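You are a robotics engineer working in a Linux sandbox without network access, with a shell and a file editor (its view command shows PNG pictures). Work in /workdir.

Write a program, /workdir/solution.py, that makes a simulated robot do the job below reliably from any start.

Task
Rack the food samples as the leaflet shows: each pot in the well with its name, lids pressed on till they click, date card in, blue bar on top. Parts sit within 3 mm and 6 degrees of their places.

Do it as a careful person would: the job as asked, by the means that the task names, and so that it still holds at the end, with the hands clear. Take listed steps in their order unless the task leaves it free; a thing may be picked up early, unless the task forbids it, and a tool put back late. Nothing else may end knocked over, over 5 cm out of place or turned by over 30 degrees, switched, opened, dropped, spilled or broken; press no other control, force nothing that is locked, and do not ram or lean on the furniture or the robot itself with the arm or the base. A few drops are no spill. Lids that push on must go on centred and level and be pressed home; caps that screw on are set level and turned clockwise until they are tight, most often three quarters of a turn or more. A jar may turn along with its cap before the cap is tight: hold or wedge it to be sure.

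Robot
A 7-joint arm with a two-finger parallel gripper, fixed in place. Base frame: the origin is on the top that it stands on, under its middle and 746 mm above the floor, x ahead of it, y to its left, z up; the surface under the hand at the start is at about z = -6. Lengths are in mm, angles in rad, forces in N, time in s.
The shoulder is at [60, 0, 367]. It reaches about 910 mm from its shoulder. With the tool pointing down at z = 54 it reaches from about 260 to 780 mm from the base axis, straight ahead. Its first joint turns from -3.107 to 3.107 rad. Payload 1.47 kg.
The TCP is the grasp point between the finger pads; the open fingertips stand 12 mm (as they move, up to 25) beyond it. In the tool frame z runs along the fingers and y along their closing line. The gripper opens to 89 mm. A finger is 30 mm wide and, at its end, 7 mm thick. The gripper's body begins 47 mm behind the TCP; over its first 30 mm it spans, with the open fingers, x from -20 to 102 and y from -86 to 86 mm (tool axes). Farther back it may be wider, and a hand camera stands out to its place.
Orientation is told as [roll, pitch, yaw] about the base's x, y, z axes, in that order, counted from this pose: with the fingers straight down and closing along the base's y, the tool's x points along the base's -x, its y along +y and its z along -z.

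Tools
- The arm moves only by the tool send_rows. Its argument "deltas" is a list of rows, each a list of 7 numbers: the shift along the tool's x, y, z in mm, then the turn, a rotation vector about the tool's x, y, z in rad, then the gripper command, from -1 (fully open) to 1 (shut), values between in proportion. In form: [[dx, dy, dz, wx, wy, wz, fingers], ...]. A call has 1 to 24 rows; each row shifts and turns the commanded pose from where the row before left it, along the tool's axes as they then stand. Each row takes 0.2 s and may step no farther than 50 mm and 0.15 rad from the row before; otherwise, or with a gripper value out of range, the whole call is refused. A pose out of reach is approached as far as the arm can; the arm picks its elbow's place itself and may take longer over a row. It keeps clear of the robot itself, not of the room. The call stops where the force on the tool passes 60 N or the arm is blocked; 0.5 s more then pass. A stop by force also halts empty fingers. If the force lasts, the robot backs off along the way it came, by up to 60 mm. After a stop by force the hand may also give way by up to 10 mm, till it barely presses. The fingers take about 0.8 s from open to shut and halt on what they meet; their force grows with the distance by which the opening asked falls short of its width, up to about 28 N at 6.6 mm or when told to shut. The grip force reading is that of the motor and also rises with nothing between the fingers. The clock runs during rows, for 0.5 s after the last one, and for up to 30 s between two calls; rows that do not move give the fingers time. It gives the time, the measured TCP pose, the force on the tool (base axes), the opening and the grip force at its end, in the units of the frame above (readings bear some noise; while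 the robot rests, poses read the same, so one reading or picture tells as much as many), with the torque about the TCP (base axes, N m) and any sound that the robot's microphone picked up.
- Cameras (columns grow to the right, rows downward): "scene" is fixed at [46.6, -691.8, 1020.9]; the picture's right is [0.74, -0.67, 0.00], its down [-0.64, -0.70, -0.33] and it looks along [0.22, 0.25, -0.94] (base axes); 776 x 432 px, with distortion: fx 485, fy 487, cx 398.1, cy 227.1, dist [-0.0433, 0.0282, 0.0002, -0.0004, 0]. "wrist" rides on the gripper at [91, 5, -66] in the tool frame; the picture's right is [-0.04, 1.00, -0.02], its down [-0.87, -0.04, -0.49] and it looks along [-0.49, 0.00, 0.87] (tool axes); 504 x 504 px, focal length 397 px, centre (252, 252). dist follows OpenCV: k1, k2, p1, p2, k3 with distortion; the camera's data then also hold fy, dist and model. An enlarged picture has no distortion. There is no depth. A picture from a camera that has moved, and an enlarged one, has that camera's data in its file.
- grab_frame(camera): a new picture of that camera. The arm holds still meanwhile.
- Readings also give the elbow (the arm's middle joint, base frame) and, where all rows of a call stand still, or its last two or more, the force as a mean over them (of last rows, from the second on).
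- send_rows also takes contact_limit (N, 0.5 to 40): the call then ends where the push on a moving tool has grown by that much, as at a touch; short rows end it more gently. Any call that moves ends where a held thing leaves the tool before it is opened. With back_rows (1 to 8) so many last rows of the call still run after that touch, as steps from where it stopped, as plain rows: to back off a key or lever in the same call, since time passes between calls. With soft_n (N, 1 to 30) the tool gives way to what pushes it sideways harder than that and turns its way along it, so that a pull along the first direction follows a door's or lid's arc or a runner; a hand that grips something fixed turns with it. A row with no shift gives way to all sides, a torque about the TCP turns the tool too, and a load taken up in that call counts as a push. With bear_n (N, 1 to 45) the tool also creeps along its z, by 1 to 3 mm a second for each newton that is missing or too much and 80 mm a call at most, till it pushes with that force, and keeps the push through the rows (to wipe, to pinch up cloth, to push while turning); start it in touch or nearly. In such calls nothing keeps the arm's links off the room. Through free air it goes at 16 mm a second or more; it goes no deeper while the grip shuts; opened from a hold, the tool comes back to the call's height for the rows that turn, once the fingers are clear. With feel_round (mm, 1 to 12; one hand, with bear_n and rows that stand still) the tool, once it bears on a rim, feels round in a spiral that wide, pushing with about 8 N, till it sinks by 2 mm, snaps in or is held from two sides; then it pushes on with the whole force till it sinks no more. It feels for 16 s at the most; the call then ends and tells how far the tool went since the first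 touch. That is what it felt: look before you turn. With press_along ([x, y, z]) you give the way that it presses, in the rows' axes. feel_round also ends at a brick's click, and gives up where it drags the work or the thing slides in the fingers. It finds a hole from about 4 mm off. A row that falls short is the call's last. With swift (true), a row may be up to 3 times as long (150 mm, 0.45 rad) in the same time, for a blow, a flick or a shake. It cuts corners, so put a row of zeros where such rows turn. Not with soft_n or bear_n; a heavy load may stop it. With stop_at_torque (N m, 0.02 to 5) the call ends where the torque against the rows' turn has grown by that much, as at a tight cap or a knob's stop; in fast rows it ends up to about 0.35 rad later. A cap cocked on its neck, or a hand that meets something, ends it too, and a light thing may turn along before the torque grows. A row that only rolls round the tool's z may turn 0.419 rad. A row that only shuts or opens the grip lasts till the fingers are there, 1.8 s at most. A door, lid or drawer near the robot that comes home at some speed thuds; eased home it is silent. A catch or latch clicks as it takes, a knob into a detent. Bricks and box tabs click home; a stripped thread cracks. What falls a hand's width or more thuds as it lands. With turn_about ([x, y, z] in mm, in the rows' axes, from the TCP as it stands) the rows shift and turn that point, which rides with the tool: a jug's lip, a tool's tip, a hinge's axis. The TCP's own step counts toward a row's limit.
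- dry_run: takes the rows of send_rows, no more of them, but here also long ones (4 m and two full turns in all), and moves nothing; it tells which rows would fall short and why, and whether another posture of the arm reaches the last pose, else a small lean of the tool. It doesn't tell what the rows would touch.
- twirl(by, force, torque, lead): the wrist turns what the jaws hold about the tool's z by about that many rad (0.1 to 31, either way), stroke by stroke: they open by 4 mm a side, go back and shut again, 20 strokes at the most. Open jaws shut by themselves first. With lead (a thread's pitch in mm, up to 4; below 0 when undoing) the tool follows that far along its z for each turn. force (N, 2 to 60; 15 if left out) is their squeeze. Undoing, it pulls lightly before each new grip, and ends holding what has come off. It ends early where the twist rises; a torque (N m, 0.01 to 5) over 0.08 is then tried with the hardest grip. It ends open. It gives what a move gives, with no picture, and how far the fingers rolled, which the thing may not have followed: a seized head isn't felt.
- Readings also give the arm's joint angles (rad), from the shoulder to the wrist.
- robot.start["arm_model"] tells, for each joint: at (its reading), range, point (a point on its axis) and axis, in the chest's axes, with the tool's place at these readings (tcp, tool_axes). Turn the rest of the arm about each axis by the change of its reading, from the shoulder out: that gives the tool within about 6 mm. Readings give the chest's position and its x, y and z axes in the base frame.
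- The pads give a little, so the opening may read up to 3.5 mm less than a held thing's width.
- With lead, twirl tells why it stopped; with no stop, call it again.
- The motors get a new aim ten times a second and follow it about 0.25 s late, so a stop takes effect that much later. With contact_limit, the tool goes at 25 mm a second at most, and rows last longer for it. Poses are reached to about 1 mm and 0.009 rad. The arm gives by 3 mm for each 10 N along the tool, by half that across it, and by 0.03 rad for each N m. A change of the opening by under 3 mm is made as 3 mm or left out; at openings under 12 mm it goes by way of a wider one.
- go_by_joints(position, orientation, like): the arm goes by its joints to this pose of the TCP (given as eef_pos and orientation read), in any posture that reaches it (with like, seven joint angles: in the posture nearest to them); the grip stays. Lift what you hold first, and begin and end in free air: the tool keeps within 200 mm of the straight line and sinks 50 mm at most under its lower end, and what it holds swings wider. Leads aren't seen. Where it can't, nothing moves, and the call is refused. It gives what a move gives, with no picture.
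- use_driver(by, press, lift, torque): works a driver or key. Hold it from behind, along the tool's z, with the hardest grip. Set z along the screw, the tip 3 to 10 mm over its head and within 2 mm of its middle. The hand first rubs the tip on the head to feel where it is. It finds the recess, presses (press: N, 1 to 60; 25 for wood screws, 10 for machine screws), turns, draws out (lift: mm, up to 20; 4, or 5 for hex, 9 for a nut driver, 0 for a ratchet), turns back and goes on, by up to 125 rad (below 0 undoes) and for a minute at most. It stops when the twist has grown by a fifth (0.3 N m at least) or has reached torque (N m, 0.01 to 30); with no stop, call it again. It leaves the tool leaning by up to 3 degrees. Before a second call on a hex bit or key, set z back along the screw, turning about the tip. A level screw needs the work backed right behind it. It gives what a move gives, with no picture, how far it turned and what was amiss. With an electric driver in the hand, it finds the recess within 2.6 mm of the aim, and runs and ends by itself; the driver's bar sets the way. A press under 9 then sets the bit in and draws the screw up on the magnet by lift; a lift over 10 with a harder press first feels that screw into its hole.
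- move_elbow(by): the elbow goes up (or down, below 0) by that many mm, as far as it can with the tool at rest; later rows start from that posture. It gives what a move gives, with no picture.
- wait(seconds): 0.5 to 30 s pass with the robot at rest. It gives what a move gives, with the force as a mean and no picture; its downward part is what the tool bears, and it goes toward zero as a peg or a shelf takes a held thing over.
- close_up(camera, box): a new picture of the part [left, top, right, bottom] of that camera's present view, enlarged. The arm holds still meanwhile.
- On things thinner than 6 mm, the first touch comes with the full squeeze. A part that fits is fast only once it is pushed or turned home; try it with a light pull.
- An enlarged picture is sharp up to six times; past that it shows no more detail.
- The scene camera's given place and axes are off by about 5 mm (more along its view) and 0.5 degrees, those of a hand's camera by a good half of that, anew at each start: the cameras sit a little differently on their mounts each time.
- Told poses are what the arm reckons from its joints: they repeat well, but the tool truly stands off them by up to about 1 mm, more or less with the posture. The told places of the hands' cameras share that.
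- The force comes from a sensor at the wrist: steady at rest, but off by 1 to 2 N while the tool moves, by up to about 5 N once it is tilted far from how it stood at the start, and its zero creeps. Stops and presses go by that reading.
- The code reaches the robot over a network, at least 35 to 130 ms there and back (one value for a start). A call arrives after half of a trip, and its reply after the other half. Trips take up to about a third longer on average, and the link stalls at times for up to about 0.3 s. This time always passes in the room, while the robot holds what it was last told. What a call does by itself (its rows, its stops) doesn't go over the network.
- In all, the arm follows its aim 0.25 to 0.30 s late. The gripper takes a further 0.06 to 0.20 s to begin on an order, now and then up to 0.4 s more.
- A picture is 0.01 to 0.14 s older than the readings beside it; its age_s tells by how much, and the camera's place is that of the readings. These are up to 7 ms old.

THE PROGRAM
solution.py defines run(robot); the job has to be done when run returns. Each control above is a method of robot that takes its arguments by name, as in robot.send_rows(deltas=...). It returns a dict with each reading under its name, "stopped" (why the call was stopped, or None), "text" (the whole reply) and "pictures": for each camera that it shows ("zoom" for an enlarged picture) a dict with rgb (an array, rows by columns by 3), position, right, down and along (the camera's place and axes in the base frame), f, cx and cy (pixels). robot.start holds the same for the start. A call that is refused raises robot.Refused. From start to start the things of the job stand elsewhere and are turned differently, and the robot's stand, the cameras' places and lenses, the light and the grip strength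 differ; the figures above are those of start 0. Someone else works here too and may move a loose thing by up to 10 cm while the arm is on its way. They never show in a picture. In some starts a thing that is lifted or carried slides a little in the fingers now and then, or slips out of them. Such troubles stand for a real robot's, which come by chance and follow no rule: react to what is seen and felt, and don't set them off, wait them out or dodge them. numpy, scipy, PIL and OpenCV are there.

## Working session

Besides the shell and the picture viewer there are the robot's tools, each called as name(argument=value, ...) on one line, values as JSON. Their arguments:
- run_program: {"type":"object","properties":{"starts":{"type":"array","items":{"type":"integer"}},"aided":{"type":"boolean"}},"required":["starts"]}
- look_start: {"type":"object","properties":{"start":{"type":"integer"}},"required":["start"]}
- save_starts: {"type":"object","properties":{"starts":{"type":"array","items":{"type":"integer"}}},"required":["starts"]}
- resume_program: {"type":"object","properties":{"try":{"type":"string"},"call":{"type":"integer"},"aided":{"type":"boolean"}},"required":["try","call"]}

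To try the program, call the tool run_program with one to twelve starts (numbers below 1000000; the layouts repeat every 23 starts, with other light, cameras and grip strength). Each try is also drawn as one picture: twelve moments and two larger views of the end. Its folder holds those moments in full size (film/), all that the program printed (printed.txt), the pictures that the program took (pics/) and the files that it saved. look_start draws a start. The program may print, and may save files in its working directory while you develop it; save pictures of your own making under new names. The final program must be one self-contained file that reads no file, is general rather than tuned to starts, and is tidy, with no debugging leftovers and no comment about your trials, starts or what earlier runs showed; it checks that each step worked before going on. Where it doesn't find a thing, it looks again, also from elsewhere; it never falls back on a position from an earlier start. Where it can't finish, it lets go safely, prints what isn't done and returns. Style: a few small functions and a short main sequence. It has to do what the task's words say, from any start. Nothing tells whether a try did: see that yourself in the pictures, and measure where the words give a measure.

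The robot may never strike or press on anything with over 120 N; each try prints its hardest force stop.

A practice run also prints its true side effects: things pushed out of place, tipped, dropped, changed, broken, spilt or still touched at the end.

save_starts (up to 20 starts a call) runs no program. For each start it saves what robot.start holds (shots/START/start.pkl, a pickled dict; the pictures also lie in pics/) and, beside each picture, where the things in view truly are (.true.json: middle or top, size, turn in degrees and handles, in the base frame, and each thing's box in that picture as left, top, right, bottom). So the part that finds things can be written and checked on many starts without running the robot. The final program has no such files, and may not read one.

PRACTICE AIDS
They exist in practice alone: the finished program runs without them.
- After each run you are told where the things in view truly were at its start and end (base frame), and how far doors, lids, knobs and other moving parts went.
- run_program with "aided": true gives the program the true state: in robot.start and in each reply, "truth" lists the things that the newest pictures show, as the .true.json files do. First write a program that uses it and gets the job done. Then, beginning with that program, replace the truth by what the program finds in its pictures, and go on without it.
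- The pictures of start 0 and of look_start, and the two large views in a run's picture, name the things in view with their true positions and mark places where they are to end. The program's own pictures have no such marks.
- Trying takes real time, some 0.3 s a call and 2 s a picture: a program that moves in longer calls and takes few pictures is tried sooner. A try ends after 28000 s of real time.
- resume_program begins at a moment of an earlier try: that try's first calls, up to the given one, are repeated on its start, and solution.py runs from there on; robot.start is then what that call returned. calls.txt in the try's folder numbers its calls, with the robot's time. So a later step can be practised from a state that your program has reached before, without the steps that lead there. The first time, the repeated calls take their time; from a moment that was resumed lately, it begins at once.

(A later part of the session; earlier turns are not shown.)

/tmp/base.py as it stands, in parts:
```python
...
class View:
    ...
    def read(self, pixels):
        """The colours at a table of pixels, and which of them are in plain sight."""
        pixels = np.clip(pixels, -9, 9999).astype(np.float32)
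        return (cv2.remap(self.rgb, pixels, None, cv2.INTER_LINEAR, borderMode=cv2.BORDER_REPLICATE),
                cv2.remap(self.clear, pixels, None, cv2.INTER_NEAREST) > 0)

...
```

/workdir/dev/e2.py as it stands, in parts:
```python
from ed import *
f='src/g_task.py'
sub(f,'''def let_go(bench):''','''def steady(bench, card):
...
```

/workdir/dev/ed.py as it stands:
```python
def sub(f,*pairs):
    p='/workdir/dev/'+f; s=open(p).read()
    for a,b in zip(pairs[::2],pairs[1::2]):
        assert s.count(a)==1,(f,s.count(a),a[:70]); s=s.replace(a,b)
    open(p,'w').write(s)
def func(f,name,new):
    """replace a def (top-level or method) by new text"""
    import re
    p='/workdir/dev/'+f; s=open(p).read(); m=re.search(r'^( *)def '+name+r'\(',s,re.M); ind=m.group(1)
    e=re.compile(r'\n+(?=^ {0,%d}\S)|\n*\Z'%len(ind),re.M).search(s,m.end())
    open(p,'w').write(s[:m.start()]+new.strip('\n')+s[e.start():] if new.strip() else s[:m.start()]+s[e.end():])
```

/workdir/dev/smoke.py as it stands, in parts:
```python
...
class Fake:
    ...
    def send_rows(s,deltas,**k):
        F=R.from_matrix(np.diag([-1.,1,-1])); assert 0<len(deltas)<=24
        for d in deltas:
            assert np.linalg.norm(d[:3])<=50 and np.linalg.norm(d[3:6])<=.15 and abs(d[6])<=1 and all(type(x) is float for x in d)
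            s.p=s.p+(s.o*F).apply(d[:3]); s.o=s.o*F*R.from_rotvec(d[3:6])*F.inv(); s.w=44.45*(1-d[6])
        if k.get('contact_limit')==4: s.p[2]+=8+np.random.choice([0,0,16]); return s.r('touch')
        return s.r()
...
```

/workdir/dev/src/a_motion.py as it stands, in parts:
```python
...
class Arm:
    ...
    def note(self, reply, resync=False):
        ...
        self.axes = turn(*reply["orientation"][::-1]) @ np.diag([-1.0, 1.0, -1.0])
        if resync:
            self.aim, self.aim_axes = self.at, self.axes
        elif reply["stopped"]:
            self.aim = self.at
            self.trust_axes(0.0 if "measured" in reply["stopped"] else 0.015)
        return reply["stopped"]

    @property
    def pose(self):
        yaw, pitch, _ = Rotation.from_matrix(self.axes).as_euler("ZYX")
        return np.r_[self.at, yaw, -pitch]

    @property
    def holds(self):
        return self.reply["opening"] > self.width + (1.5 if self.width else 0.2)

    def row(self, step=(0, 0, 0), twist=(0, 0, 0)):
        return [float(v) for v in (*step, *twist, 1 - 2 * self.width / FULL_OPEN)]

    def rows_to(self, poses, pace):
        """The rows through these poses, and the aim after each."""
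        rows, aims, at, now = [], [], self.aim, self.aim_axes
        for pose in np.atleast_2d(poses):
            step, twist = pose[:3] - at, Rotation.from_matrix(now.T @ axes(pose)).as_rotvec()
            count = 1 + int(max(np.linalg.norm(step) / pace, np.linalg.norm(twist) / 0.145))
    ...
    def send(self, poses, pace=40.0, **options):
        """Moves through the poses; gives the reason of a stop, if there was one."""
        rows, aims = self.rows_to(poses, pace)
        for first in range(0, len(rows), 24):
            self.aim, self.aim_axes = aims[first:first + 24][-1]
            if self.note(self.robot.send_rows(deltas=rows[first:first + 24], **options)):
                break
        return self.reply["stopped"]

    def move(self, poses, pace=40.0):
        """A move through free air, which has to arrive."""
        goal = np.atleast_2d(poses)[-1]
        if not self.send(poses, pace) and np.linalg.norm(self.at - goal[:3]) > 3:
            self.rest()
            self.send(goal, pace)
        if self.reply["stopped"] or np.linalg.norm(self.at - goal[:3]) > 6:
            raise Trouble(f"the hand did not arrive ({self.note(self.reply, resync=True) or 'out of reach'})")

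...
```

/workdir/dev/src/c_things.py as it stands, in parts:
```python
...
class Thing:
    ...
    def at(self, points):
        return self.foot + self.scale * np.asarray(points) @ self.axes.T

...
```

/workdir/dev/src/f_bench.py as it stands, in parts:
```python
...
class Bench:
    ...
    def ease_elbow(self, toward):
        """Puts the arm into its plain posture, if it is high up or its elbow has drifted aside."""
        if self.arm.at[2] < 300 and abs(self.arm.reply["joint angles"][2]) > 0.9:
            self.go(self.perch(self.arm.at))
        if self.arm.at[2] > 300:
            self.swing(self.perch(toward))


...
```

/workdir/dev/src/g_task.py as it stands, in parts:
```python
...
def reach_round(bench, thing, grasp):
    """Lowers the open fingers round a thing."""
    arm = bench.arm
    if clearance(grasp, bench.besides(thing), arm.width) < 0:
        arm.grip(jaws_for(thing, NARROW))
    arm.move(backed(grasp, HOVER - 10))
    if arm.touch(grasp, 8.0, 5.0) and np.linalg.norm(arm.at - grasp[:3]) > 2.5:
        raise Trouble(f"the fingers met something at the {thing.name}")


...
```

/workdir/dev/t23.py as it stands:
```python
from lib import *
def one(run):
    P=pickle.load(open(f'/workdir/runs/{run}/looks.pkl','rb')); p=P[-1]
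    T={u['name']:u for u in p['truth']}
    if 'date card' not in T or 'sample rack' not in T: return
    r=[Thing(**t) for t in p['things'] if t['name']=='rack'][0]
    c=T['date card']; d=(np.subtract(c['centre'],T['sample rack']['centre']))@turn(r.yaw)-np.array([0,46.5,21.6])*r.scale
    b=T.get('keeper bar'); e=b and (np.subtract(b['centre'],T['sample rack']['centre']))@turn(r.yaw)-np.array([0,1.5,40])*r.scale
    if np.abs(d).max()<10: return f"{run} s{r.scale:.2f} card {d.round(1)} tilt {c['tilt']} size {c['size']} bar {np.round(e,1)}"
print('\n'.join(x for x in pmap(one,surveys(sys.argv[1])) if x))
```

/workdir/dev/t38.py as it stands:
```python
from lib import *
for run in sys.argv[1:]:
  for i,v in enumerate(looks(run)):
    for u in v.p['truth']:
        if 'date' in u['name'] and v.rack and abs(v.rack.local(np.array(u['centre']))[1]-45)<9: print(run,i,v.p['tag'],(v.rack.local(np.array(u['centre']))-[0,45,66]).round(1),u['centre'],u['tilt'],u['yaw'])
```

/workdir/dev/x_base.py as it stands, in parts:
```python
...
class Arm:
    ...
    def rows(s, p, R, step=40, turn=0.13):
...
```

```bash
cd /workdir/dev; cat ev.sh lg.sh; cat ../runs/038_start114/printed.txt; ./lg.sh 038_start114 185 230 | cut -c1-220
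```

```text
#!/bin/bash
# ev.sh RUN PATTERN [N] : compact log from the first line matching PATTERN
n=$(grep -n -m1 "$2" /workdir/runs/$1/log.txt | cut -d: -f1)
tail -n +$n /workdir/runs/$1/log.txt | grep -v -E "refine|^lower|^line_up|^is_home|^recognise|^plan_grasp|^shows_seated|send 1  .*F\[-?[01].0 -?[01].0 -?[01].0\] w[0-9.]*/[01] " | sed -E 's/\.0\b//g; s/-0\b([] ])/0\1/g; s/^ +//; s/STOP stopped in row ([0-9]+): the force on the tool changed.*/TOUCH \1/; s/; the commanded.*//; s/\{.contact_limit.: ([0-9]+)\}/cl\1/; s/ q\[[^]]*\]//; s/ t[0-9]+ / /' | cut -c1-150 | head -${3:-50}
#!/bin/bash
# lg.sh RUN FROM TO : log lines between call numbers
awk -v a=$2 -v b=$3 '/^    #/{n=substr($1,2)+0} n>=a&&n<=b' /workdir/runs/$1/log.txt | grep -v -E "^ +refine|^lower|^release|^line_up|^recognise|^approach|^plan_grasp|^shows_seated|send 1  .*F\[-?[01].0 -?[01].0 -?[01].0\] w[0-9.]*/[01] " | sed -E 's/\.0\b//g; s/-0\b([] ])/0\1/g; s/^ +//; s/STOP stopped in row ([0-9]+): the force on the tool changed.*/TOUCH \1/; s/; the commanded.*//; s/\{.contact_limit.: ([0-9]+)\}/cl\1/' | cut -c1-190
Stopped: the hand did not arrive (stopped in row 18: the force on the tool passed its limit at 71 N (the readings are from after the stop); the commanded pose is now the measured one). Not done: lids, date card, bar.
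#185 send 21  t325 [434.9 -164.9 114.3] [0 0 -3.14] F[0 0 -2] w43.6/10 q[0.1 0.7 -0.7 1.9 -2.5 -0.8 2.2]  
#186 send 1  t326 [434.8 -165.3 114.3] [0 0 -3.14] F[0 1 -1] w43.6/10 q[0.1 0.7 -0.7 1.9 -2.5 -0.8 2.2]  
moved custard sample pot [301, -296, 20] [434, -165, 88] tilt 0
look 37 #187
-> load custard [0 0 -55.8] err[0.7 -0.3 0.3] tilt 0.1/0 true 0
#188 send 1  t327 [435.5 -164.5 114.8] [0 0 -3.14] F[0 0 -1] w43.6/10 q[0.1 0.7 -0.7 1.9 -2.5 -0.8 2.2]  
#189 send 24 cl4 t333 [435 -164.1 58.4] [0 0 -3.14] F[0 0 -1] w43.6/10 q[0 0.8 -0.6 1.9 -2.4 -0.7 2.1]  TOUCH 24
-> above 0.1
is_home
-> home True 0.1
#191 send 5  t336 [435 -164.1 128.5] [0 0 -3.14] F[0 0 0] w57.2/0 q[0.1 0.7 -0.7 1.9 -2.5 -0.8 2.2]  
moved custard sample pot [434, -165, 88] [434, -164, 32] tilt 0
look 38 #194
-> seated custard [-0.4 -0.1] 0.76 1
bring lid
-> [237.47 -387.47 15.85 -1.31 0] stretch 365 spin -0.2 
#196 send 13  t343 [237.1 -387.9 87] [0 0 1.83] F[0 1 -1] w74/0 q[-0.5 0.9 -0.9 1.9 -2.2 -0.9 2.5]  
look 39 #198
-> err[-0.2 0 0] tilt 0/0 true 0
-> hollow [0.9 0.95 0.98]
reach_round lid
#200 send 13 cl8 t348 [237.4 -387.3 16.5] [0 0 1.83] F[0 0 0] w74/0 q[-0.6 1 -0.8 1.8 -2 -0.8 2.4]  
look 40 #202
-> in place lid [-0.1 0.5 0] 0.93 err[-0.2 0 0] tilt 0/0 true 0
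take lid lid
#203 send 1  t351 [237.6 -387.3 16.7] [0 0 1.83] F[0 0 0] w51.2/16 q[-0.6 1 -0.8 1.8 -2 -0.8 2.4]  
#204 send 4  t353 [237.1 -387.6 37] [0 0 1.83] F[0 0 0] w51.2/16 q[-0.6 1 -0.8 1.9 -2.1 -0.8 2.4]  
insert
#205 send 24  t358 [466.8 -73.8 56.2] [0 0 3.04] F[0 0 -1] w51.2/16 q[0.3 0.8 -0.7 1.9 -2.3 -0.7 2.3]  
#206 send 19  t361 [626.5 -54.2 35.8] [0 0 -3.06] F[0 1 0] w51.2/17 q[0 1.6 -0.8 0.4 -2.3 -1.3 2.8]  
#207 send 1  t362 [626.7 -53.9 36.4] [0 0 -3.06] F[0 0 0] w51.2/17 q[0 1.6 -0.8 0.4 -2.3 -1.3 2.8]  
#208 send 3  t363 [627.7 -56.1 38.9] [0 0 -3.06] F[0 0 -1] w51.2/17 q[0 1.6 -0.8 0.4 -2.3 -1.3 2.8]  
!! TROUBLE in insert the hand did not arrive (out of reach)
recover
#209 send 3  t364 [627.4 -55.3 78.3] [0 0 -3.06] F[0 0 -1] w51.2/16 q[0.1 1.4 -0.9 0.7 -2.2 -1.3 2.6]  
#210 send 1  t365 [627.5 -55.5 78.2] [0 0 -3.06] F[0 0 -1] w51.2/17 q[0.1 1.4 -0.9 0.7 -2.2 -1.3 2.6]  
set_down
#211 send 24  t367 [632 -54.5 78.1] [0 0 -3.06] F[0 0 0] w51.2/17 q[0.1 1.5 -1 0.5 -2.1 -1.4 2.7]  
#212 send 24  t371 [469.4 -251.1 79.6] [-0.03 -0.04 2.38] F[0 4 2] w51.2/16 q[0 1.2 -1 1.5 -2.1 -1.1 2.6]  STOP stopped in row 18: the force on the tool passed its limit at 71 N (the reading
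!! TROUBLE in set_down the hand did not arrive (stopped in row 18: the force on the tool passed its limit at 71 N (the readings are from after the stop)
!! TROUBLE in recover the hand did not arrive (stopped in row 18: the force on the tool passed its limit at 71 N (the readings are from after the stop)
!! TROUBLE in bring the hand did not arrive (stopped in row 18: the force on the tool passed its limit at 71 N (the readings are from after the stop)
#213 send 16 cl3 t372 [469.4 -251 79.8] [-0.03 -0.03 2.38] F[1 3 1] w51.2/16 q[0 1.2 -1 1.5 -2.1 -1.1 2.6]  TOUCH 2
#214 send 1  t374 [470 -251.1 79.1] [-0.03 -0.04 2.38] F[2 3 -1] w64/0 q[0 1.2 -1 1.5 -2.1 -1.1 2.6]  
#215 send 5  t375 [471.4 -253.2 149.8] [0 -0.04 2.38] F[0 0 0] w64/0 q[0 1.1 -1.1 1.5 -2.2 -1.2 2.7]  
#217 send 18 cl10 t380 [473.6 -255.4 219.7] [0 -0.04 2.38] F[0 0 0] w64/0 q[0 1 -1.2 1.4 -2.2 -1.4 2.7]  
cpu 36.255991390000005
```

```bash
cd /workdir/dev; grep -E "^    #|^bring" ../runs/038_start114/log.txt | sed -E 's/F\[[^]]*\]//; s/STOP.*//; s/\.0\b//g' | awk '{print}' | grep -v "send 1 " | cut -c1-140 | sed -n 1,110p | awk 'NR>14' | grep -E "bring|joints|q\[" | head -100
```

```text
    #39 go_b 0  t48 [422.4 7.4 518.7] [0 0.13 3.11]  w88.8/0 q[0 -0.5 0 2 -0 1.5 0.1]  
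bring stew
    #43 go_b 0  t80 [570.3 1.6 344.5] [0 -0 -3.14]  w66.8/0 q[0 0.1 -0 1.8 0 1.2 0]  
    #44 send 11  t83 [799 3.5 113.7] [0 0.4 -3.14]  w66.8/0 q[0 1 -0 1.4 0 0.4 0]  
    #48 send 13 {'contact_limit': 8} t88 [824.4 4 49.8] [0 0.4 -3.14]  w66.8/0 q[0 1.2 -0 1.1 0 0.4 0]  
    #52 send 5  t92 [823.9 3.5 83.7] [0 0.4 -3.14]  w43.2/19 q[0 1.1 -0 1.2 0 0.5 0]  
    #53 send 24  t98 [525.3 62.3 84.5] [-0 0.4 -2.88]  w43.2/18 q[-0.1 0.4 0.1 2.5 -0.1 -0.2 -0.1]  
    #55 send 17 {'contact_limit': 4} t103 [526.7 62.1 49.7] [-0 0.4 -2.88]  w43.2/18 q[-0 0.6 0.1 2.5 -0.1 -0.3 -0.1]  
    #57 send 5  t106 [499.5 54.9 114.3] [0 0.4 -2.88]  w56.4/0 q[-0.1 0.3 0.2 2.7 -0.1 -0.2 -0.1]  
    #60 send 5  t111 [529.1 63.3 117] [-0 -0 -2.88]  w66.4/0 q[-0.1 0.4 0.2 2.2 -0.1 0.5 -0]  
    #64 send 12 {'contact_limit': 8} t116 [530.7 63.1 47] [-0 0 -2.88]  w66.4/0 q[-0 0.6 0.1 2.2 -0.2 0.4 0]  
    #68 send 5  t120 [529.8 62.8 81.2] [-0 -0 -2.88]  w43.2/18 q[-0 0.5 0.2 2.2 -0.2 0.5 -0]  
    #69 send 19  t125 [680.7 -164.3 114.4] [0 0 -3.14]  w43.2/18 q[-0.3 0.8 0.1 1.4 -0.1 0.9 -0.2]  
    #73 send 24 {'contact_limit': 4} t133 [681.8 -163.8 58.7] [0 0 -3.14]  w43.2/18 q[-0.3 1 0.1 1.4 -0.1 0.8 -0.2]  
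    #75 send 5  t136 [681 -163.6 128.9] [0 0 -3.14]  w56.4/0 q[-0.3 0.8 0.1 1.4 -0.1 0.9 -0.2]  
bring rice
    #80 send 12  t143 [609.5 -270.4 117.8] [0 -0 -1.84]  w66.4/0 q[-0.7 0.8 0.3 1.6 -0.3 0.8 -1.6]  
    #84 send 13 {'contact_limit': 8} t148 [608.4 -270 47] [0 -0 -1.84]  w66.4/0 q[-0.7 0.9 0.3 1.6 -0.3 0.7 -1.6]  
    #88 send 5  t153 [608.2 -269.8 81.6] [0 -0 -1.84]  w43.2/18 q[-0.7 0.8 0.3 1.6 -0.3 0.8 -1.6]  
    #89 send 21  t158 [619.9 -164 115.2] [0 0 -3.14]  w43.2/19 q[-0.3 0.7 0 1.8 -0 0.7 -0.3]  
    #93 send 24 {'contact_limit': 4} t165 [620.6 -164.4 58.5] [0 0 -3.14]  w43.2/18 q[-0.3 0.8 0 1.7 -0 0.6 -0.3]  
    #95 send 5  t168 [619.7 -164.1 128.1] [0 0 -3.14]  w56.4/0 q[-0.3 0.6 0 1.8 -0 0.8 -0.3]  
bring peas
    #100 send 9  t174 [721.2 74.8 116.7] [0 -0 3.14]  w66.4/0 q[0.1 0.9 0.1 1.3 -0.1 1 0.1]  
    #104 send 13 {'contact_limit': 8} t180 [721.7 75.2 46.4] [0 -0 3.14]  w66.4/0 q[0.1 1.1 0.1 1.2 -0.1 0.9 0.2]  
    #108 send 5  t184 [721.1 75.2 80.8] [0 -0 3.14]  w43.2/18 q[0.1 1 0.1 1.2 -0.1 0.9 0.2]  
    #109 send 21  t189 [558.8 -164.1 116] [0 0 -3.14]  w43.2/18 q[-0.3 0.5 0 2 -0 0.6 -0.3]  
    #113 send 24 {'contact_limit': 4} t197 [558.5 -163.9 58.2] [0 0 -3.14]  w43.2/19 q[-0.3 0.6 0 2 -0 0.5 -0.3]  
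    #115 send 5  t200 [558.2 -164.2 127.7] [0 0 -3.14]  w56.4/0 q[-0.3 0.5 0 2 -0 0.6 -0.3]  
bring beetroot
    #120 send 9  t206 [794.5 -134.5 111.2] [0 0.5 2.88]  w66.4/0 q[-0.1 1 -0.1 1.4 0 0.3 0.1]  
    #124 send 13 {'contact_limit': 8} t211 [827.2 -142.8 50.8] [0 0.5 2.88]  w66.8/0 q[-0.1 1.2 -0.1 1.1 0 0.3 0.1]  
    #128 send 5  t215 [827.1 -142.5 84.5] [0 0.5 2.88]  w43.6/18 q[-0.1 1.2 -0.1 1.1 0 0.3 0.1]  
    #129 send 24  t221 [426.4 -78.9 106.1] [0 0.5 2.32]  w43.6/19 q[1 0.4 -0.8 2.8 0.5 -0.3 0.5]  
    #130 send 17  t225 [302.2 -293.6 86.6] [0.01 0.5 1.31]  w43.6/18 q[0.5 0.7 -0.9 2.7 0.8 0 0.8]  
    #131 send 17 {'contact_limit': 4} t229 [302.5 -293 50.5] [0.01 0.5 1.31]  w43.6/19 q[0.3 0.7 -0.7 2.6 0.8 -0.1 0.8]  
    #133 send 5  t232 [311 -260.6 111.9] [0 0.5 1.31]  w57.2/0 q[0.8 0.7 -1.1 2.7 0.8 0.2 0.9]  
    #136 send 11  t238 [415.7 -366.1 344.6] [0.01 -0 2.34]  w67.2/0 q[0.3 0.3 -1.2 1.8 0.3 1.2 -0.2]  
    #137 go_b 0  t240 [382 -395.3 344.6] [-0 0 2.25]  w67.2/0 q[-0.9 0.1 0 1.8 0 1.2 0]  
    #138 send 9  t243 [301.2 -295.6 116.1] [-0 0 1.83]  w67.2/0 q[-0.8 0.2 -0 2.6 0 0.4 0.4]  
    #142 send 13 {'contact_limit': 8} t248 [301.7 -296.5 46.8] [-0 0 1.83]  w67.2/0 q[-0.9 0.4 -0 2.5 0.1 0.2 0.4]  
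    #146 send 5  t252 [301.3 -296.1 81.5] [-0 -0 1.83]  w43.6/19 q[-0.8 0.3 -0 2.6 0 0.3 0.4]  
    #147 send 21  t258 [496.6 -163.9 114.9] [0 0 -3.14]  w43.6/18 q[-0.7 0.4 0.3 2.3 -0.2 0.5 -0.2]  
    #151 send 24 {'contact_limit': 4} t265 [496.6 -163.9 58.7] [0 0 -3.14]  w43.6/19 q[-0.6 0.5 0.2 2.2 -0.3 0.4 -0.1]  
    #153 send 5  t268 [495.7 -163.7 128.7] [0 0 -3.14]  w56.8/0 q[-0.7 0.3 0.3 2.3 -0.2 0.6 -0.2]  
bring custard
    #158 send 12  t275 [798.6 -255.9 92.5] [0 1.01 2.36]  w66.8/0 q[0.3 1.5 -0.9 1.3 0.4 -0.1 0.8]  
    #164 send 13 {'contact_limit': 8} t282 [838.6 -297.2 51.7] [0.01 1 2.36]  w66.8/0 q[0 1.7 -1 0.8 0.4 0.1 0.9]  
    #168 send 5  t287 [838.2 -296.4 86.4] [0 1 2.36]  w43.6/10 q[0.1 1.6 -0.9 0.9 0.4 0.1 0.8]  
    #169 send 24  t293 [471.6 -246.2 126.6] [0 1 -2.63]  w43.6/10 q[-0.6 1 -0.5 1.9 -1.5 -1.4 0.3]  
    #170 send 11  t296 [291.6 -305.4 86.2] [0 1 -2.35]  w43.6/11 q[-1.2 1.2 -0.4 1.6 -2.1 -1.5 0.2]  
    #171 send 17 {'contact_limit': 4} t300 [292 -305.6 51.6] [0 1 -2.35]  w43.6/10 q[-1.2 1.3 -0.3 1.5 -2.1 -1.4 0.2]  
    #173 send 5  t303 [250.5 -346.6 89.7] [0.01 1 -2.35]  w56.4/0 q[-1.3 1.3 -0.3 1.4 -2.2 -1.5 0.3]  
    #176 send 20  t310 [300.9 -296.6 117.2] [0 0 1.83]  w66.4/0 q[-0.2 0.8 -1 2.1 -2.2 -0.8 2.7]  
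    #180 send 13 {'contact_limit': 8} t315 [301.7 -297 46.2] [0 0 1.83]  w66.4/0 q[-0.3 0.9 -0.8 2.1 -2.1 -0.7 2.6]  
    #184 send 5  t320 [301.7 -297 82.4] [0 0 1.83]  w43.6/11 q[-0.2 0.8 -0.9 2.1 -2.2 -0.8 2.7]  
    #185 send 21  t325 [434.9 -164.9 114.3] [0 -0 -3.14]  w43.6/10 q[0.1 0.7 -0.7 1.9 -2.5 -0.8 2.2]  
    #189 send 24 {'contact_limit': 4} t333 [435 -164.1 58.4] [0 -0 -3.14]  w43.6/10 q[0 0.8 -0.6 1.9 -2.4 -0.7 2.1]  
    #191 send 5  t336 [435 -164.1 128.5] [0 -0 -3.14]  w57.2/0 q[0.1 0.7 -0.7 1.9 -2.5 -0.8 2.2]  
bring lid
    #196 send 13  t343 [237.1 -387.9 87] [0 0 1.83]  w74/0 q[-0.5 0.9 -0.9 1.9 -2.2 -0.9 2.5]  
    #200 send 13 {'contact_limit': 8} t348 [237.4 -387.3 16.5] [0 0 1.83]  w74/0 q[-0.6 1 -0.8 1.8 -2 -0.8 2.4]  
    #204 send 4  t353 [237.1 -387.6 37] [0 0 1.83]  w51.2/16 q[-0.6 1 -0.8 1.9 -2.1 -0.8 2.4]  
    #205 send 24  t358 [466.8 -73.8 56.2] [-0 0 3.04]  w51.2/16 q[0.3 0.8 -0.7 1.9 -2.3 -0.7 2.3]  
    #206 send 19  t361 [626.5 -54.2 35.8] [0 0 -3.06]  w51.2/17 q[0 1.6 -0.8 0.4 -2.3 -1.3 2.8]  
    #208 send 3  t363 [627.7 -56.1 38.9] [0 0 -3.06]  w51.2/17 q[0 1.6 -0.8 0.4 -2.3 -1.3 2.8]  
    #209 send 3  t364 [627.4 -55.3 78.3] [0 0 -3.06]  w51.2/16 q[0.1 1.4 -0.9 0.7 -2.2 -1.3 2.6]  
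    #211 send 24  t367 [632 -54.5 78.1] [0 0 -3.06]  w51.2/17 q[0.1 1.5 -1 0.5 -2.1 -1.4 2.7]  
    #212 send 24  t371 [469.4 -251.1 79.6] [-0.03 -0.04 2.38]  w51.2/16 q[-0 1.2 -1 1.5 -2.1 -1.1 2.6]  
    #213 send 16 {'contact_limit': 3} t372 [469.4 -251 79.8] [-0.03 -0.03 2.38]  w51.2/16 q[-0 1.2 -1 1.5 -2.1 -1.1 2.6]  
    #215 send 5  t375 [471.4 -253.2 149.8] [-0 -0.04 2.38]  w64/0 q[0 1.1 -1.1 1.5 -2.2 -1.2 2.7]  
    #217 send 18 {'contact_limit': 10} t380 [473.6 -255.4 219.7] [-0 -0.04 2.38]  w64/0 q[0 1 -1.2 1.4 -2.2 -1.4 2.7]  
```

```bash
cd /workdir/dev; python3 - <<'E'
import glob,re
for d in sorted(glob.glob('../runs/03[4-8]_*')+glob.glob('../runs/029_*')):
    try: t=open(d+'/log.txt').read()
    except: continue
    qs=[(int(m.group(1)),[float(v) for v in m.group(2).split()]) for m in re.finditer(r'#(\d+) .*q\[([^]]*)\]',t)]
    fl=[n for n,q in qs if abs(q[4])>1.8]
    e=max(abs(q[2]) for n,q in qs)
    if fl or e>1.4: print(d[8:], len(fl), fl[:1], fl[-1:], 'J3max',e, 'short' if 'out of reach' in t else '')
E
```

```text
029_start41 0 [] [] J3max 1.9 
029_start80 0 [] [] J3max 2.0 
029_start86 0 [] [] J3max 1.8 
029_start89 0 [] [] J3max 2.4 
034_start90 0 [] [] J3max 1.9 
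034_start91 22 [174] [204] J3max 1.7 short
034_start93 102 [112] [229] J3max 1.2 short
034_start98 0 [] [] J3max 2.3 
034_start99 0 [] [] J3max 1.9 
036_start103 0 [] [] J3max 2.0 
036_start98 0 [] [] J3max 2.1 
037_start103 0 [] [] J3max 2.0 
037_start106 0 [] [] J3max 2.0 
037_start112 0 [] [] J3max 2.4 
038_start110 0 [] [] J3max 1.9 
038_start114 42 [170] [217] J3max 1.2 short
038_start115 0 [] [] J3max 1.9 
038_start119 0 [] [] J3max 1.7 
038_start121 0 [] [] J3max 2.3 
038_start122 0 [] [] J3max 1.8 
```

```bash
cd /workdir/dev; python3 - <<'E'
from ed import *
sub('src/a_motion.py','''            if self.note(self.robot.send_rows(deltas=rows[first:first + 24], **options)):
                break
''','''            if self.note(self.robot.send_rows(deltas=rows[first:first + 24], **options)) or self.short_of(self.aim) > 20:
                break
''','''        if not self.send(poses, pace) and np.linalg.norm(self.at - goal[:3]) > 3:
''','''        if not self.send(poses, pace) and 3 < self.short_of(goal) < 30:
''','''np.linalg.norm(self.at - goal[:3]) > 6:''','''self.short_of(goal) > 6:''',
'''    def row(self,''','''    @property
    def is_twisted(self):
        """Whether the elbow has drifted aside or the wrist has turned over."""
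        joints = np.abs(self.reply["joint angles"])
        return joints[2] > 0.9 or joints[4] > 1.2

    def short_of(self, pose):
        return np.linalg.norm(self.at - pose[:3])

    def row(self,''')
sub('src/f_bench.py','''if it is high up or its elbow has drifted aside."""
        if self.arm.at[2] < 300 and abs(self.arm.reply["joint angles"][2]) > 0.9:''','''if it is high up or twisted."""
        if self.arm.at[2] < 300 and self.arm.is_twisted:''')
sub('src/g_task.py','np.linalg.norm(arm.at - grasp[:3]) > 2.5','arm.short_of(grasp) > 2.5')
E
python3 brief.py '038_*' | cut -c1-330; python3 t23.py '038_*'
```

```text
038_start110 pot:d1.0,m0.78,u4 lid:d1.3,m0.95 card:d1.7,m0.91 bar:d0.6,m0.82 | re | search peas | re | re
038_start114 pot:d0.9,m0.76,u6 | re | re | re | #208 insert the hand did not arrive (out of reach) | #212 lid FORCE 71 | #212 set_down the hand did not arrive (stopped in row 18: the force on the tool  | #212 recover the hand did not arrive (stopped in row 18: the force on the tool p | #212 lid FORCE 71
038_start115 pot:d1.3,m0.76,u6 lid:d1.6,m0.00 card:d1.1,m0.97 bar:d0.2,m0.87 | re | re | re | #273 set_down the hand did not arrive (stopped in row 21: the held thing left th | search lid | lid 8.5 | card 19.6
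038_start116 pot:d1.5,m0.78,u3 lid:d1.6,m0.90 card:d1.6,m0.94 bar:d0.4,m0.89 | re | search rice | lid 7.5 | lid 7.7
038_start117 pot:d1.0,m0.80,u7 lid:d1.1,m0.89 card:d0.4,m0.94 bar:d0.5,m0.86 | re | re | re | re | lid 8.2
038_start118 pot:d2.1,m0.75,u84 lid:d0.9,m0.00 card:d0.9,m0.97 bar:d0.8,m0.86 | re | #94 set_down the hand did not arrive (stopped in row 7: the held thing left the | search peas | re | re | re | lid 8.0 | lid 8.6 | #316 insert the hand did not arrive (stopped in row 1: the held thing left the t | search lid | search lid | re
038_start119 pot:d0.9,m0.80,u6 lid:d0.9,m0.93 card:d0.8,m0.98 bar:d0.4,m0.90 | re | re
038_start120 pot:d1.2,m0.65,u46 lid:d0.9,m0.00 card:d0.8,m0.97 bar:d0.8,m0.88 | re | search beetroot | lid 9.1 | re | re | #297 set_down the hand did not arrive (stopped in row 19: the held thing left th | search lid | lid 8.6
038_start121 pot:d1.1,m0.64,u12 lid:d0.9,m0.05 card:d0.9,m0.97 bar:d1.2,m0.94 | re | search lid | lid 8.0 | lid 8.0
038_start122 pot:d1.3,m0.71,u7 lid:d1.1,m0.91 card:d1.1,m0.89 bar:d0.2,m0.85 | 
038_start123 pot:d1.7,m0.84,u3 lid:d1.4,m0.89 card:d1.2,m0.97 bar:d0.5,m0.86 | re | re | re | re | re
038_start124 pot:d0.9,m0.69,u6 lid:d1.8,m0.95 card:d1.6,m0.94 bar:d0.3,m0.75 | re
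038_start110 s1.06 card [ 0.6 -0.8  0.1] tilt 0 size [59.0, 3.0, 117.0] bar [0.7 0.5 0.6]
038_start115 s1.03 card [ 0.2 -0.3 -0.3] tilt 0 size [58.0, 3.0, 113.0] bar [0.4 0.4 0.6]
038_start116 s1.01 card [-0.1 -0.6  0.2] tilt 0 size [56.0, 3.0, 111.0] bar [-0.8  0.6  0.7]
038_start117 s1.03 card [-0.4 -0.1 -0.3] tilt 0 size [58.0, 3.0, 114.0] bar [0.9 0.5 0.6]
038_start118 s1.03 card [ 0.   1.  -0.2] tilt 0 size [58.0, 3.0, 113.0] bar [0.7 0.6 0.9]
038_start119 s1.00 card [ 0.3 -0.3  0.5] tilt 0 size [56.0, 3.0, 110.0] bar [0.1 0.5 1.2]
038_start120 s1.08 card [0.1 1.6 0.6] tilt 0 size [60.0, 3.0, 119.0] bar [1.  0.4 1.7]
038_start121 s1.01 card [-0.1 -1.9  0.1] tilt 1 size [57.0, 3.0, 111.0] bar [-0.1 -0.5  1.4]
038_start122 s0.93 card [-0.2 -2.8 -0.1] tilt 4 size [52.0, 3.0, 102.0] bar [ 0.3 -0.   0.8]
038_start123 s0.95 card [-0.5 -1.4  0.4] tilt 1 size [53.0, 3.0, 105.0] bar [-0.1  0.6  0.8]
038_start124 s0.98 card [ 0.4  1.  -0.2] tilt 0 size [55.0, 3.0, 108.0] bar [0.5 0.7 0.8]
```

```bash
cd /workdir/dev; grep -n "short_of\|is_twisted" src/*.py; python3 t38.py 038_start122; grep -h "steady" ../runs/038_start122/log.txt; for r in 121 120 123; do echo $r; grep -h "> steady" ../runs/038_start$r/log.txt; done
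```

```text
src/a_motion.py:128:    def is_twisted(self):
src/a_motion.py:133:    def short_of(self, pose):
src/a_motion.py:156:            if self.note(self.robot.send_rows(deltas=rows[first:first + 24], **options)) or self.short_of(self.aim) > 20:
src/a_motion.py:163:        if not self.send(poses, pace) and 3 < self.short_of(goal) < 30:
src/a_motion.py:166:        if self.reply["stopped"] or self.short_of(goal) > 6:
src/f_bench.py:71:        if self.arm.at[2] < 300 and self.arm.is_twisted:
src/g_task.py:42:    if arm.touch(grasp, 8.0, 5.0) and arm.short_of(grasp) > 2.5:
038_start122 61 line_up [ 0.3 -0.6 67.2] [443.0, 70.0, 121.0] 1 -33.0
038_start122 62 shows_seated [ 0.6 -2.1  0.6] [442.0, 69.0, 59.0] 2 -33.0
038_start122 63 steady [ 0.7 -1.9  0.6] [442.0, 69.0, 59.0] 2 -33.0
038_start122 64 recognise [ 0.5 -1.9  0.6] [442.0, 69.0, 59.0] 2 -33.0
038_start122 65 line_up [ 0.5 -1.9  0.6] [442.0, 69.0, 59.0] 2 -33.0
038_start122 66 line_up [ 0.5 -1.9  0.6] [442.0, 69.0, 59.0] 2 -33.0
038_start122 67 shows_seated [ 0.2 -3.4  0.6] [441.0, 68.0, 59.0] 4 -33.0
038_start122 68 steady [ 0.1 -3.1  0.6] [441.0, 68.0, 59.0] 4 -33.0
038_start122 69 recognise [ 0.5 -3.   0.6] [441.0, 68.0, 59.0] 4 -33.0
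  -> steady [0.1 -1.3] [2]
  -> steady [0.5 -2.5] [4]
121
  -> steady [0.0 -3.1] [4]
  -> steady [0.3 -1.4] [1]
  -> steady [0.4 -1.4] [1]
120
  -> steady [-0.7 2.9] [3]
  -> steady [3.8 1.0] [0]
  -> steady [0.0 0.6] [0]
123
  -> steady [0.1 -1.7] [3]
  -> steady [0.4 -2.6] [4]
  -> steady [1.7 -1.9] [3]
  -> steady [1.3 -1.3] [1]
  -> steady [0.8 -1.3] [1]
```

```bash
cd /workdir/dev; cat src/b_camera.py src/c_things.py
```

```text
# ---------------------------------------------------------------- pictures

PLAN_STEP = 2.0


def fingertip(opening):
    """How far the fingertips stand beyond the TCP; they swing on links of 55 mm."""
    return np.sqrt(55.0 ** 2 - (opening / 2 - 9) ** 2) - 30


def ramp(value, low, high):
    return np.clip((value - low) / (high - low), 0, 1)


class View:
    """A picture of the hand camera. mount corrects its told place (mm) and axes (mrad)."""

    def __init__(self, picture, tool_axes, opening, mount, white):
        self.picture, self.tool_axes = picture, tool_axes
        self.rgb = np.float32(picture["rgb"] / white)
        self.remount(mount)
        self.clear = self.beside_fingers(opening)

    def remount(self, mount):
        told = np.stack([self.picture[key] for key in ("right", "down", "along")], 1)
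        self.eye = self.picture["position"] + self.tool_axes @ mount[:3]
        self.axes = told @ Rotation.from_rotvec(mount[3:] / 1000).as_matrix()

    def beside_fingers(self, opening):
        mask = np.ones(self.rgb.shape[:2], np.uint8)
        for side in (-1, 1):
            corners = [(x, side * (opening / 2 + y), fingertip(opening) - back) for x in (-18, 18)
                       for y, back in ((-2, -3), (10, -3), (-2, 55), (40, 55))]
            pixels = self.project(self.picture["tcp"] + corners @ self.tool_axes.T)
            cv2.fillConvexPoly(mask, cv2.convexHull(pixels.astype(np.int32)), 0)
        return mask

    def project(self, points):
        local = (points - self.eye) @ self.axes
        middle = np.array([self.picture["cx"], self.picture["cy"]]) - 0.5
        return middle + self.picture["f"] * local[..., :2] / np.maximum(local[..., 2:], 1.0)

    def read(self, pixels):
        """The colours at a table of pixels, and which of them are in plain sight."""
        pixels = np.clip(pixels, -9, 9999).astype(np.float32)
        return (cv2.remap(self.rgb, pixels, None, cv2.INTER_LINEAR, borderMode=cv2.BORDER_REPLICATE),
                cv2.remap(self.clear, pixels, None, cv2.INTER_NEAREST) > 0)

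    def colours(self, points):
        rgb, seen = self.read(self.project(points).reshape(-1, points.shape[-2], 2))
        return rgb.reshape(points.shape), seen.reshape(points.shape[:-1])

    def plan(self, height):
        """The picture laid onto the level plane at this height: points, colours, what is in sight."""
        far = (height - self.eye[2]) / min(self.axes[2, 2], -0.3)
        line = np.arange(-0.7 * far - 40, 0.7 * far + 40, PLAN_STEP)
        x, y, _ = self.eye + far * self.axes[:, 2]
        points = np.stack(np.meshgrid(x + line, y + line, height), -1)[:, :, 0]
        return (points, *self.colours(points))

    def edges(self, outline, reach, contrast):
        """Looks across an outline for the picture's edges: their pixels, normals and which were found."""
        points, along, outward = outline
        pixels = self.project(points)
        normal = (self.project(points + along) - pixels)[:, ::-1] * [1, -1]
        normal /= np.linalg.norm(normal, axis=1, keepdims=True) + 1e-9
        normal[np.sum((self.project(points + outward) - pixels) * normal, 1) < 0] *= -1
        scale = self.picture["f"] / np.median(np.linalg.norm(points - self.eye, axis=1))
        steps = np.arange(-1, 1.001, 0.25 / max(reach * scale, 2)) * max(reach * scale, 2)
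        line = pixels[:, None] + steps[:, None] * normal[:, None]
        aside = normal[:, None, ::-1] * [1, -1]
        inner, outer = (np.mean([self.read(line + side * normal[:, None] + k * aside)[0] for k in (-1, 0, 1)], 0)
                        for side in (-1, 1))
        strength = ndimage.gaussian_filter1d(contrast(inner, outer), 2, axis=1, mode="nearest")
        best = np.argmax(strength * (1 - 0.3 * (steps / steps[0]) ** 2), 1)
        rows = np.arange(len(best))
        seen = self.read(line)[1].all(1)
        found = seen & (strength[rows, best] > 1) & (best > 0) & (best < len(steps) - 1)
        return line[rows, best], normal, found, seen


def tones(rgb):
    """Hue in degrees, saturation and brightness."""
    hsv = cv2.cvtColor(np.float32(rgb).reshape(-1, 1, 3), cv2.COLOR_RGB2HSV).reshape(np.shape(rgb))
    return np.moveaxis(hsv, -1, 0)


def tint(hue, saturation):
    """A colour as a point of the colour wheel."""
    return saturation * np.exp(1j * np.radians(hue))


def any_step(inner, outer):
    return np.linalg.norm(np.log((outer + 15) / (inner + 15)), axis=-1) / 0.06


def dark_inside(inner, outer):
    return np.log((outer.mean(-1) + 60) / (inner.mean(-1) + 60)) / 0.04


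def light_inside(inner, outer):
    return dark_inside(outer, inner)


def pale_inside(inner, outer):
    return (tones(outer + 10)[1] - tones(inner + 10)[1]) / 0.05


def tinted(*weights):
    """A contrast for things whose red, green and blue stand out from the ground with these weights."""
    return lambda inner, outer: np.log((inner + 25) / (outer + 25)) @ weights


def circle(middle, radius, angles=np.linspace(0, 2 * np.pi, 36, endpoint=False)):
    """A level circle as an outline: points, directions along it and directions outward."""
    return np.stack([middle + radius * way(angles), way(angles + np.pi / 2), way(angles)])


def stroke(start, end, outward, count=10):
    start, end = np.array(start, float), np.array(end, float)
    points = start + np.linspace(0.08, 0.92, count)[:, None] * (end - start)
    return np.stack(np.broadcast_arrays(points, (end - start) / np.linalg.norm(end - start), outward))


def oblong(middle, a, b, counts=(12, 3)):
    """The outline of a rectangle with the half sides a and b (vectors)."""
    middle, a, b = np.array(middle, float), np.array(a, float), np.array(b, float)
    return np.hstack([stroke(middle + v - u, middle + v + u, v / np.linalg.norm(v), n)
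                      for u, w, n in ((a, b, counts[0]), (b, a, counts[1])) for v in (w, -w)])


def fit(views, model, guess, leeway, reaches):
    """Moves a model's numbers till its outlines lie on the pictures' edges.

    model(numbers, view) gives (outline, contrast) pairs; reaches are the search widths of the rounds.
    Gives the numbers and the share of the visible outline that matches.
    """
    guess = numbers = np.array(guess, float)
    for reach in reaches:
        marks = [[view.edges(outline, reach, contrast) for outline, contrast in model(numbers, view)] for view in views]

        def misses(values):
            return np.concatenate([[]] + [np.sum((view.project(outline[0]) - pixels) * normal, 1)[found]
                                          for view, parts in zip(views, marks)
                                          for (outline, _), (pixels, normal, found, _) in zip(model(values, view), parts)])

        def costs(values):
            miss, width = misses(values), max(0.6, reach / 3)
            return np.r_[np.sign(miss) * np.sqrt(np.log1p((miss / width) ** 2)), (values - guess) / leeway]

        numbers = least_squares(costs, numbers, x_scale=leeway, max_nfev=15, ftol=1e-4).x
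    visible = sum(part[3].sum() for parts in marks for part in parts)
    return numbers, np.sum(np.abs(misses(numbers)) < 1.5) / max(visible, 20)



# ---------------------------------------------------------------- the things
# Shapes are given for a rack whose wells are 58 mm apart; all parts share the rack's scale.
# A thing's own frame has its origin under its middle; x runs along the rack and the card, and across the bar.

FOODS = ("stew", "rice", "peas", "beetroot", "custard")
ROUND = ("pot", "lid")
WELL_PITCH, WELL_RADIUS, BLOCK_TOP = 58.0, 20.7, 34.0
SLOT = np.array([0.0, 45.0, 36.0])
WELLS = np.array([[WELL_PITCH * i, 0.0, BLOCK_TOP] for i in range(-2, 3)])
STRIPS = WELLS + [0.0, -38.5, -26.5]
LEAFLET_LEAN = 0.505

# Boxes with rounded corners: x, y, half length, half width, corner radius, bottom, top.
HOLDER = (0, 45, 36.4, 9, 0, 5.8, 36)
SOLIDS = {
    "pot": [(0, 0, 0, 0, 21, 0, 56)],
    "lid": [(0, 0, 0, 0, 24.4, 0, 13.5)],
    "card": [(0, 0, 28, 1.5, 0, 0, 110)],
    "stand": [(0, 0, 40, 22, 0, 0, 24)],
    "bar": [(0, 0, 16, 170, 0, 0, 9), (0, 0, 0, 0, 12, 0, 31)],
    "rack": [(0, -2, 172, 60, 0, 0, 6), (0, 0, 147, 30, 0, 0, 34), HOLDER,
             (-158, 0, 0, 0, 7, 0, 89), (158, 0, 0, 0, 7, 0, 89)],
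    "leaflet": [(0, 0, 210, 4, 0, 0, 297)],
    "wall": [(0, 710, 2000, 500, 0, -500, 2000)],
    "robot": [(-3, 48, 138, 173, 0, 68, 100), (0, 0, 0, 0, 105, -20, 100), (60, 0, 0, 0, 70, 100, 430),
              (-110, 180, 0, 0, 40, 100, 1200)],
}
# How a thing is held: its width, the height of the grip on it, and how far the fingertips reach below that.
GRIPS = {"pot": (42.0, 49.5, 19.0), "lid": (48.7, 8.0, 5.5), "card": (3.0, 94.0, 18.0), "bar": (24.0, 21.0, 8.5)}
# How far it may slide down between the fingers and still be held.
HANGS = {"pot": 25.0, "lid": 11.0, "card": 32.0, "bar": 18.0}


@dataclass(eq=False)
class Thing:
    name: str
    foot: np.ndarray
    yaw: float = 0.0
    scale: float = 1.0
    pitch: float = 0.0
    roll: float = 0.0
    fallen: bool = False
    contents: list = field(default_factory=list)

    @property
    def kind(self):
        return "pot" if self.name in FOODS else self.name

    @property
    def has_sides(self):
        return self.kind not in ROUND or self.pitch != 0

    @property
    def axes(self):
        return turn(self.yaw, self.pitch, self.roll)

    @property
    def middle(self):
        return self.at(SOLIDS[self.kind][0][6] / 2 * UP)

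    def at(self, points):
        return self.foot + self.scale * np.asarray(points) @ self.axes.T

    def local(self, points):
        return (points - self.foot) @ self.axes / self.scale

    def outline(self, *parts):
        outline = np.hstack(parts)
        return np.stack([self.at(outline[0]), *(outline[1:] @ self.axes.T)])

    def nudged(self, change):
        """A copy that is moved along its own x, y, z and turned by yaw, pitch and roll."""
        yaw, pitch, roll = np.add([self.yaw, self.pitch, self.roll], change[3:])
        return Thing(self.name, self.foot + turn(self.yaw) @ change[:3], yaw, self.scale, pitch, roll)

    def contents_at(self, place):
        """Where its contents are if it stands at that place."""
        return [replace(part, foot=place.at(self.local(part.foot)), yaw=part.yaw + place.yaw - self.yaw)
                for part in self.contents]

    def settle(self, place):
        for part, moved in zip(self.contents + [self], self.contents_at(place) + [place]):
            part.foot, part.yaw, part.pitch = moved.foot, moved.yaw, QUARTER * round(moved.pitch / QUARTER)

    def distance(self, points):
        """How far the points are from the thing; below zero inside it."""
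        boxes, local = np.array(SOLIDS[self.kind]), self.local(points)[..., None, :]
        off = np.abs(local[..., :2] - boxes[:, :2]) - boxes[:, 2:4]
        beside = beyond(off[..., 0], off[..., 1]) - boxes[:, 4]
        over = np.maximum(boxes[:, 5] - local[..., 2], local[..., 2] - boxes[:, 6])
        return self.scale * beyond(beside, over).min(-1)


def card_in(stand, rack):
    """The card in its stand, turned as little as can be from the rack."""
    return Thing("card", stand.at([0, 0, 3.85]), nearest_turn(stand.yaw, rack.yaw), stand.scale)


def beyond(a, b):
    return np.hypot(np.maximum(a, 0), np.maximum(b, 0)) + np.minimum(np.maximum(a, b), 0)


def box_outline(eye, box):
    """The silhouette of a box as seen from the eye."""
    x, y, length, width, _, bottom, top = box
    middle, half = np.array([x, y, (top + bottom) / 2]), np.array([length, width, (top - bottom) / 2])
    faces = np.vstack([np.eye(3), -np.eye(3)])
    shown = faces @ (eye - middle) > np.abs(faces) @ half
    strokes = []
    for front, back in product(faces[shown], faces[~shown]):
        edge, along = middle + (front + back) * half, np.cross(front, back) * half
        if along.any():
            strokes.append(stroke(edge - along, edge + along, front + back, 3 + int(np.abs(along).max() / 4)))
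    return np.hstack(strokes)


def drum_outline(eye, heights, radii):
    """The silhouette of a round thing: its flanks, and the far side of an end that is in sight or else its near side."""
    facing, half = np.arctan2(eye[1], eye[0]), np.arccos(min(radii[0] / np.hypot(*eye[:2]), 1))
    spread = np.linspace(-0.95, 0.95, 20)
    near, far = facing + half * spread[1:-1], facing + np.pi + (np.pi - half) * spread
    parts = [circle(heights[0] * UP, radii[0], far if eye[2] < heights[0] else near),
             circle(heights[-1] * UP, radii[-1], far if eye[2] > heights[-1] else near)]
    for side in way(facing + np.array([-half, half])):
        low, high = (radii[i] * side + heights[i] * UP for i in (0, 1))
        parts.append(stroke(low, high, side, int(heights[1] / 4)))
    return np.hstack(parts if half > 0.3 else parts[1:2])


BLOCK_EDGES = oblong([0, 0, BLOCK_TOP], [146.8, 0, 0], [0, 30, 0], (40, 12))
PLATE_EDGES = oblong([0, -1.5, 5.8], [172, 0, 0], [0, 59.6, 0], (30, 14))
STRIP_EDGES = np.hstack([oblong(strip, [26.5, 0, 0], [0, 3.3, 0], (3, 3)) for strip in STRIPS])
SLOT_EDGES = oblong(SLOT, [29, 0, 0], [0, 2.3, 0], (12, 3))
WELL_EDGES = np.hstack([circle(well, WELL_RADIUS) for well in WELLS])
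LEAFLET_EDGES = oblong([0, 0, 150], [210, 0, 0], [0, 0, 148], (12, 10))
BAR_EDGES = oblong([0, 0, 9], [0, 170, 0], [15.8, 0, 0], (18, 8))
FOOD_EDGE = circle(40.3 * UP, 18.3)
RED, BLUE = tinted(10, -10, 0), tinted(-10, 0, 10)


def outlines(thing, view):
    """The edges that a thing shows in a view, in its own frame, each with its kind of contrast."""
    eye = thing.local(view.eye)
    if thing.kind == "rack":
        return [(WELL_EDGES, dark_inside), (SLOT_EDGES, dark_inside), (BLOCK_EDGES, any_step),
                (box_outline(eye, HOLDER), BLUE), (STRIP_EDGES, dark_inside), (PLATE_EDGES, any_step)]
    if thing.kind == "pot":
        food = FOOD_EDGE[:, FOOD_EDGE[2] @ eye * np.sign(eye[2] - 40) < 10]
        return [(drum_outline(eye, (1, 42, 55.8), (19.6, 19.6, 20.3)), any_step), (food, any_step)]
    if thing.kind == "lid":
        return [(drum_outline(eye, (0, 13.2), (24.2, 23.8)), RED)]
    if thing.kind == "leaflet":
        return [(LEAFLET_EDGES, any_step)]
    if thing.kind == "bar":
        return [(BAR_EDGES, BLUE), (drum_outline(eye, (9, 29), (11.8, 11.8)), any_step)]
    box = box_outline(eye, SOLIDS[thing.kind][0])
    if thing.kind == "stand":
        card = box_outline(eye, (0, 0, 28, 1.5, 0, 24, 114))
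        return [(box[:, in_sight(thing.at(box[0]), view, [card_in(thing, thing)])], any_step), (card, pale_inside)]
    return [(box, light_inside)]


def in_sight(points, view, others):
    """Which points no other thing hides from the camera."""
    rays = points + np.geomspace(0.025, 0.7, 30)[:, None, None] * (view.eye - points)
    return np.all([np.ones(len(points))] + [other.distance(rays).min(0) > 1 for other in others], 0)


def refine(thing, views, leeway, reaches=(6, 4, 2, 1.2), hiding=()):
    """Fits a thing to the pictures, within a leeway for its x, y, z, yaw, pitch and roll."""
    shapes = {view: [(shape[:, seen], contrast) for shape, contrast in outlines(thing, view)
                     if (seen := in_sight(thing.at(shape[0]), view, hiding)).any()] for view in views}
    free = np.eye(6)[np.nonzero(leeway)]

    def model(values, view):
        moved = thing.nudged(values @ free)
        return [(moved.outline(shape), contrast) for shape, contrast in shapes[view]]

    values, match = fit(views, model, np.zeros(len(free)), free @ leeway, reaches)
    return thing.nudged(values @ free), match


def best_fit(thing, views, leeway, reaches, hiding):
    """Fits a thing that rests on its foot. The card may lean either way, and it misleads the first guess at its stand."""
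    leans = (-0.055, 0.0, 0.055) if thing.kind in ("card", "stand") else (0.0,)
    offsets = (-16, -8, 0, 8, 16) if thing.kind == "stand" else (0,)
    return max((refine(thing.nudged([0, offset + 12 * lean, 0, 0, 0, lean]), views, (*leeway, 0, leans[-1] / 2), reaches, hiding)
                for offset, lean in product(offsets, leans)), key=lambda pair: pair[1])


def held_lid(lid, view):
    """Fits a lid between the fingers, against which its flanks show well."""
    view.clear[:] = 1
    return refine(lid, [view], (2, 0.7, 4, 0, 0, 0), (4, 2, 1))[0]


def held_card(card, view):
    """Fits the card between the fingers. It is seen edge on, and the two corners of that edge tell how far it has slid."""
    card = refine(card, [view], (0, 1, 0, 0, 0, 0.02), (3, 2, 1))[0]
    slides = np.mgrid[-7:7:0.2, 0:1, -34:3:0.2].reshape(3, -1).T
    score = -(slides[:, 0] / (1.2 - 0.04 * slides[:, 2])) ** 2
    for height, outward, swing in ((0, -1.5, 1.0), (110, 0.4, 0.5)):
        corner = slides * [swing, 0, 1] + np.array([[[27.8, y, height]] for y in (-0.6, 0, 0.6)])
        score += light_inside(*(view.colours(card.at(corner + side * outward * UP))[0].mean(0) for side in (-1, 1)))
    return refine(replace(card, foot=card.at(slides[np.argmax(score)])), [view], (0, 1, 0, 0, 0, 0.02), (2, 1))[0]


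def calibrate(views, rack):
    """Fits the rack and the camera's mount together to views from several sides."""
    def model(values, view):
        view.remount(values[5:])
        moved = Thing("rack", values[:3], *values[3:5])
        return [(moved.outline(shape), contrast) for shape, contrast in outlines(moved, view)]

    leeway, values = [20, 20, 20, 0.1, 0.1, 3, 3, 3, 5, 5, 5], [*rack.foot, rack.yaw, rack.scale]
    values, _ = fit(views, lambda *case: model(*case)[:1], values + [0] * 6, leeway, (14, 10, 6))
    values, match = fit(views, lambda *case: model(*case)[:3], [*values[:5]] + [0] * 6, leeway, (6, 4, 3, 1.5, 1.5))
    return Thing("rack", values[:3], *values[3:5]), values[5:], match
```

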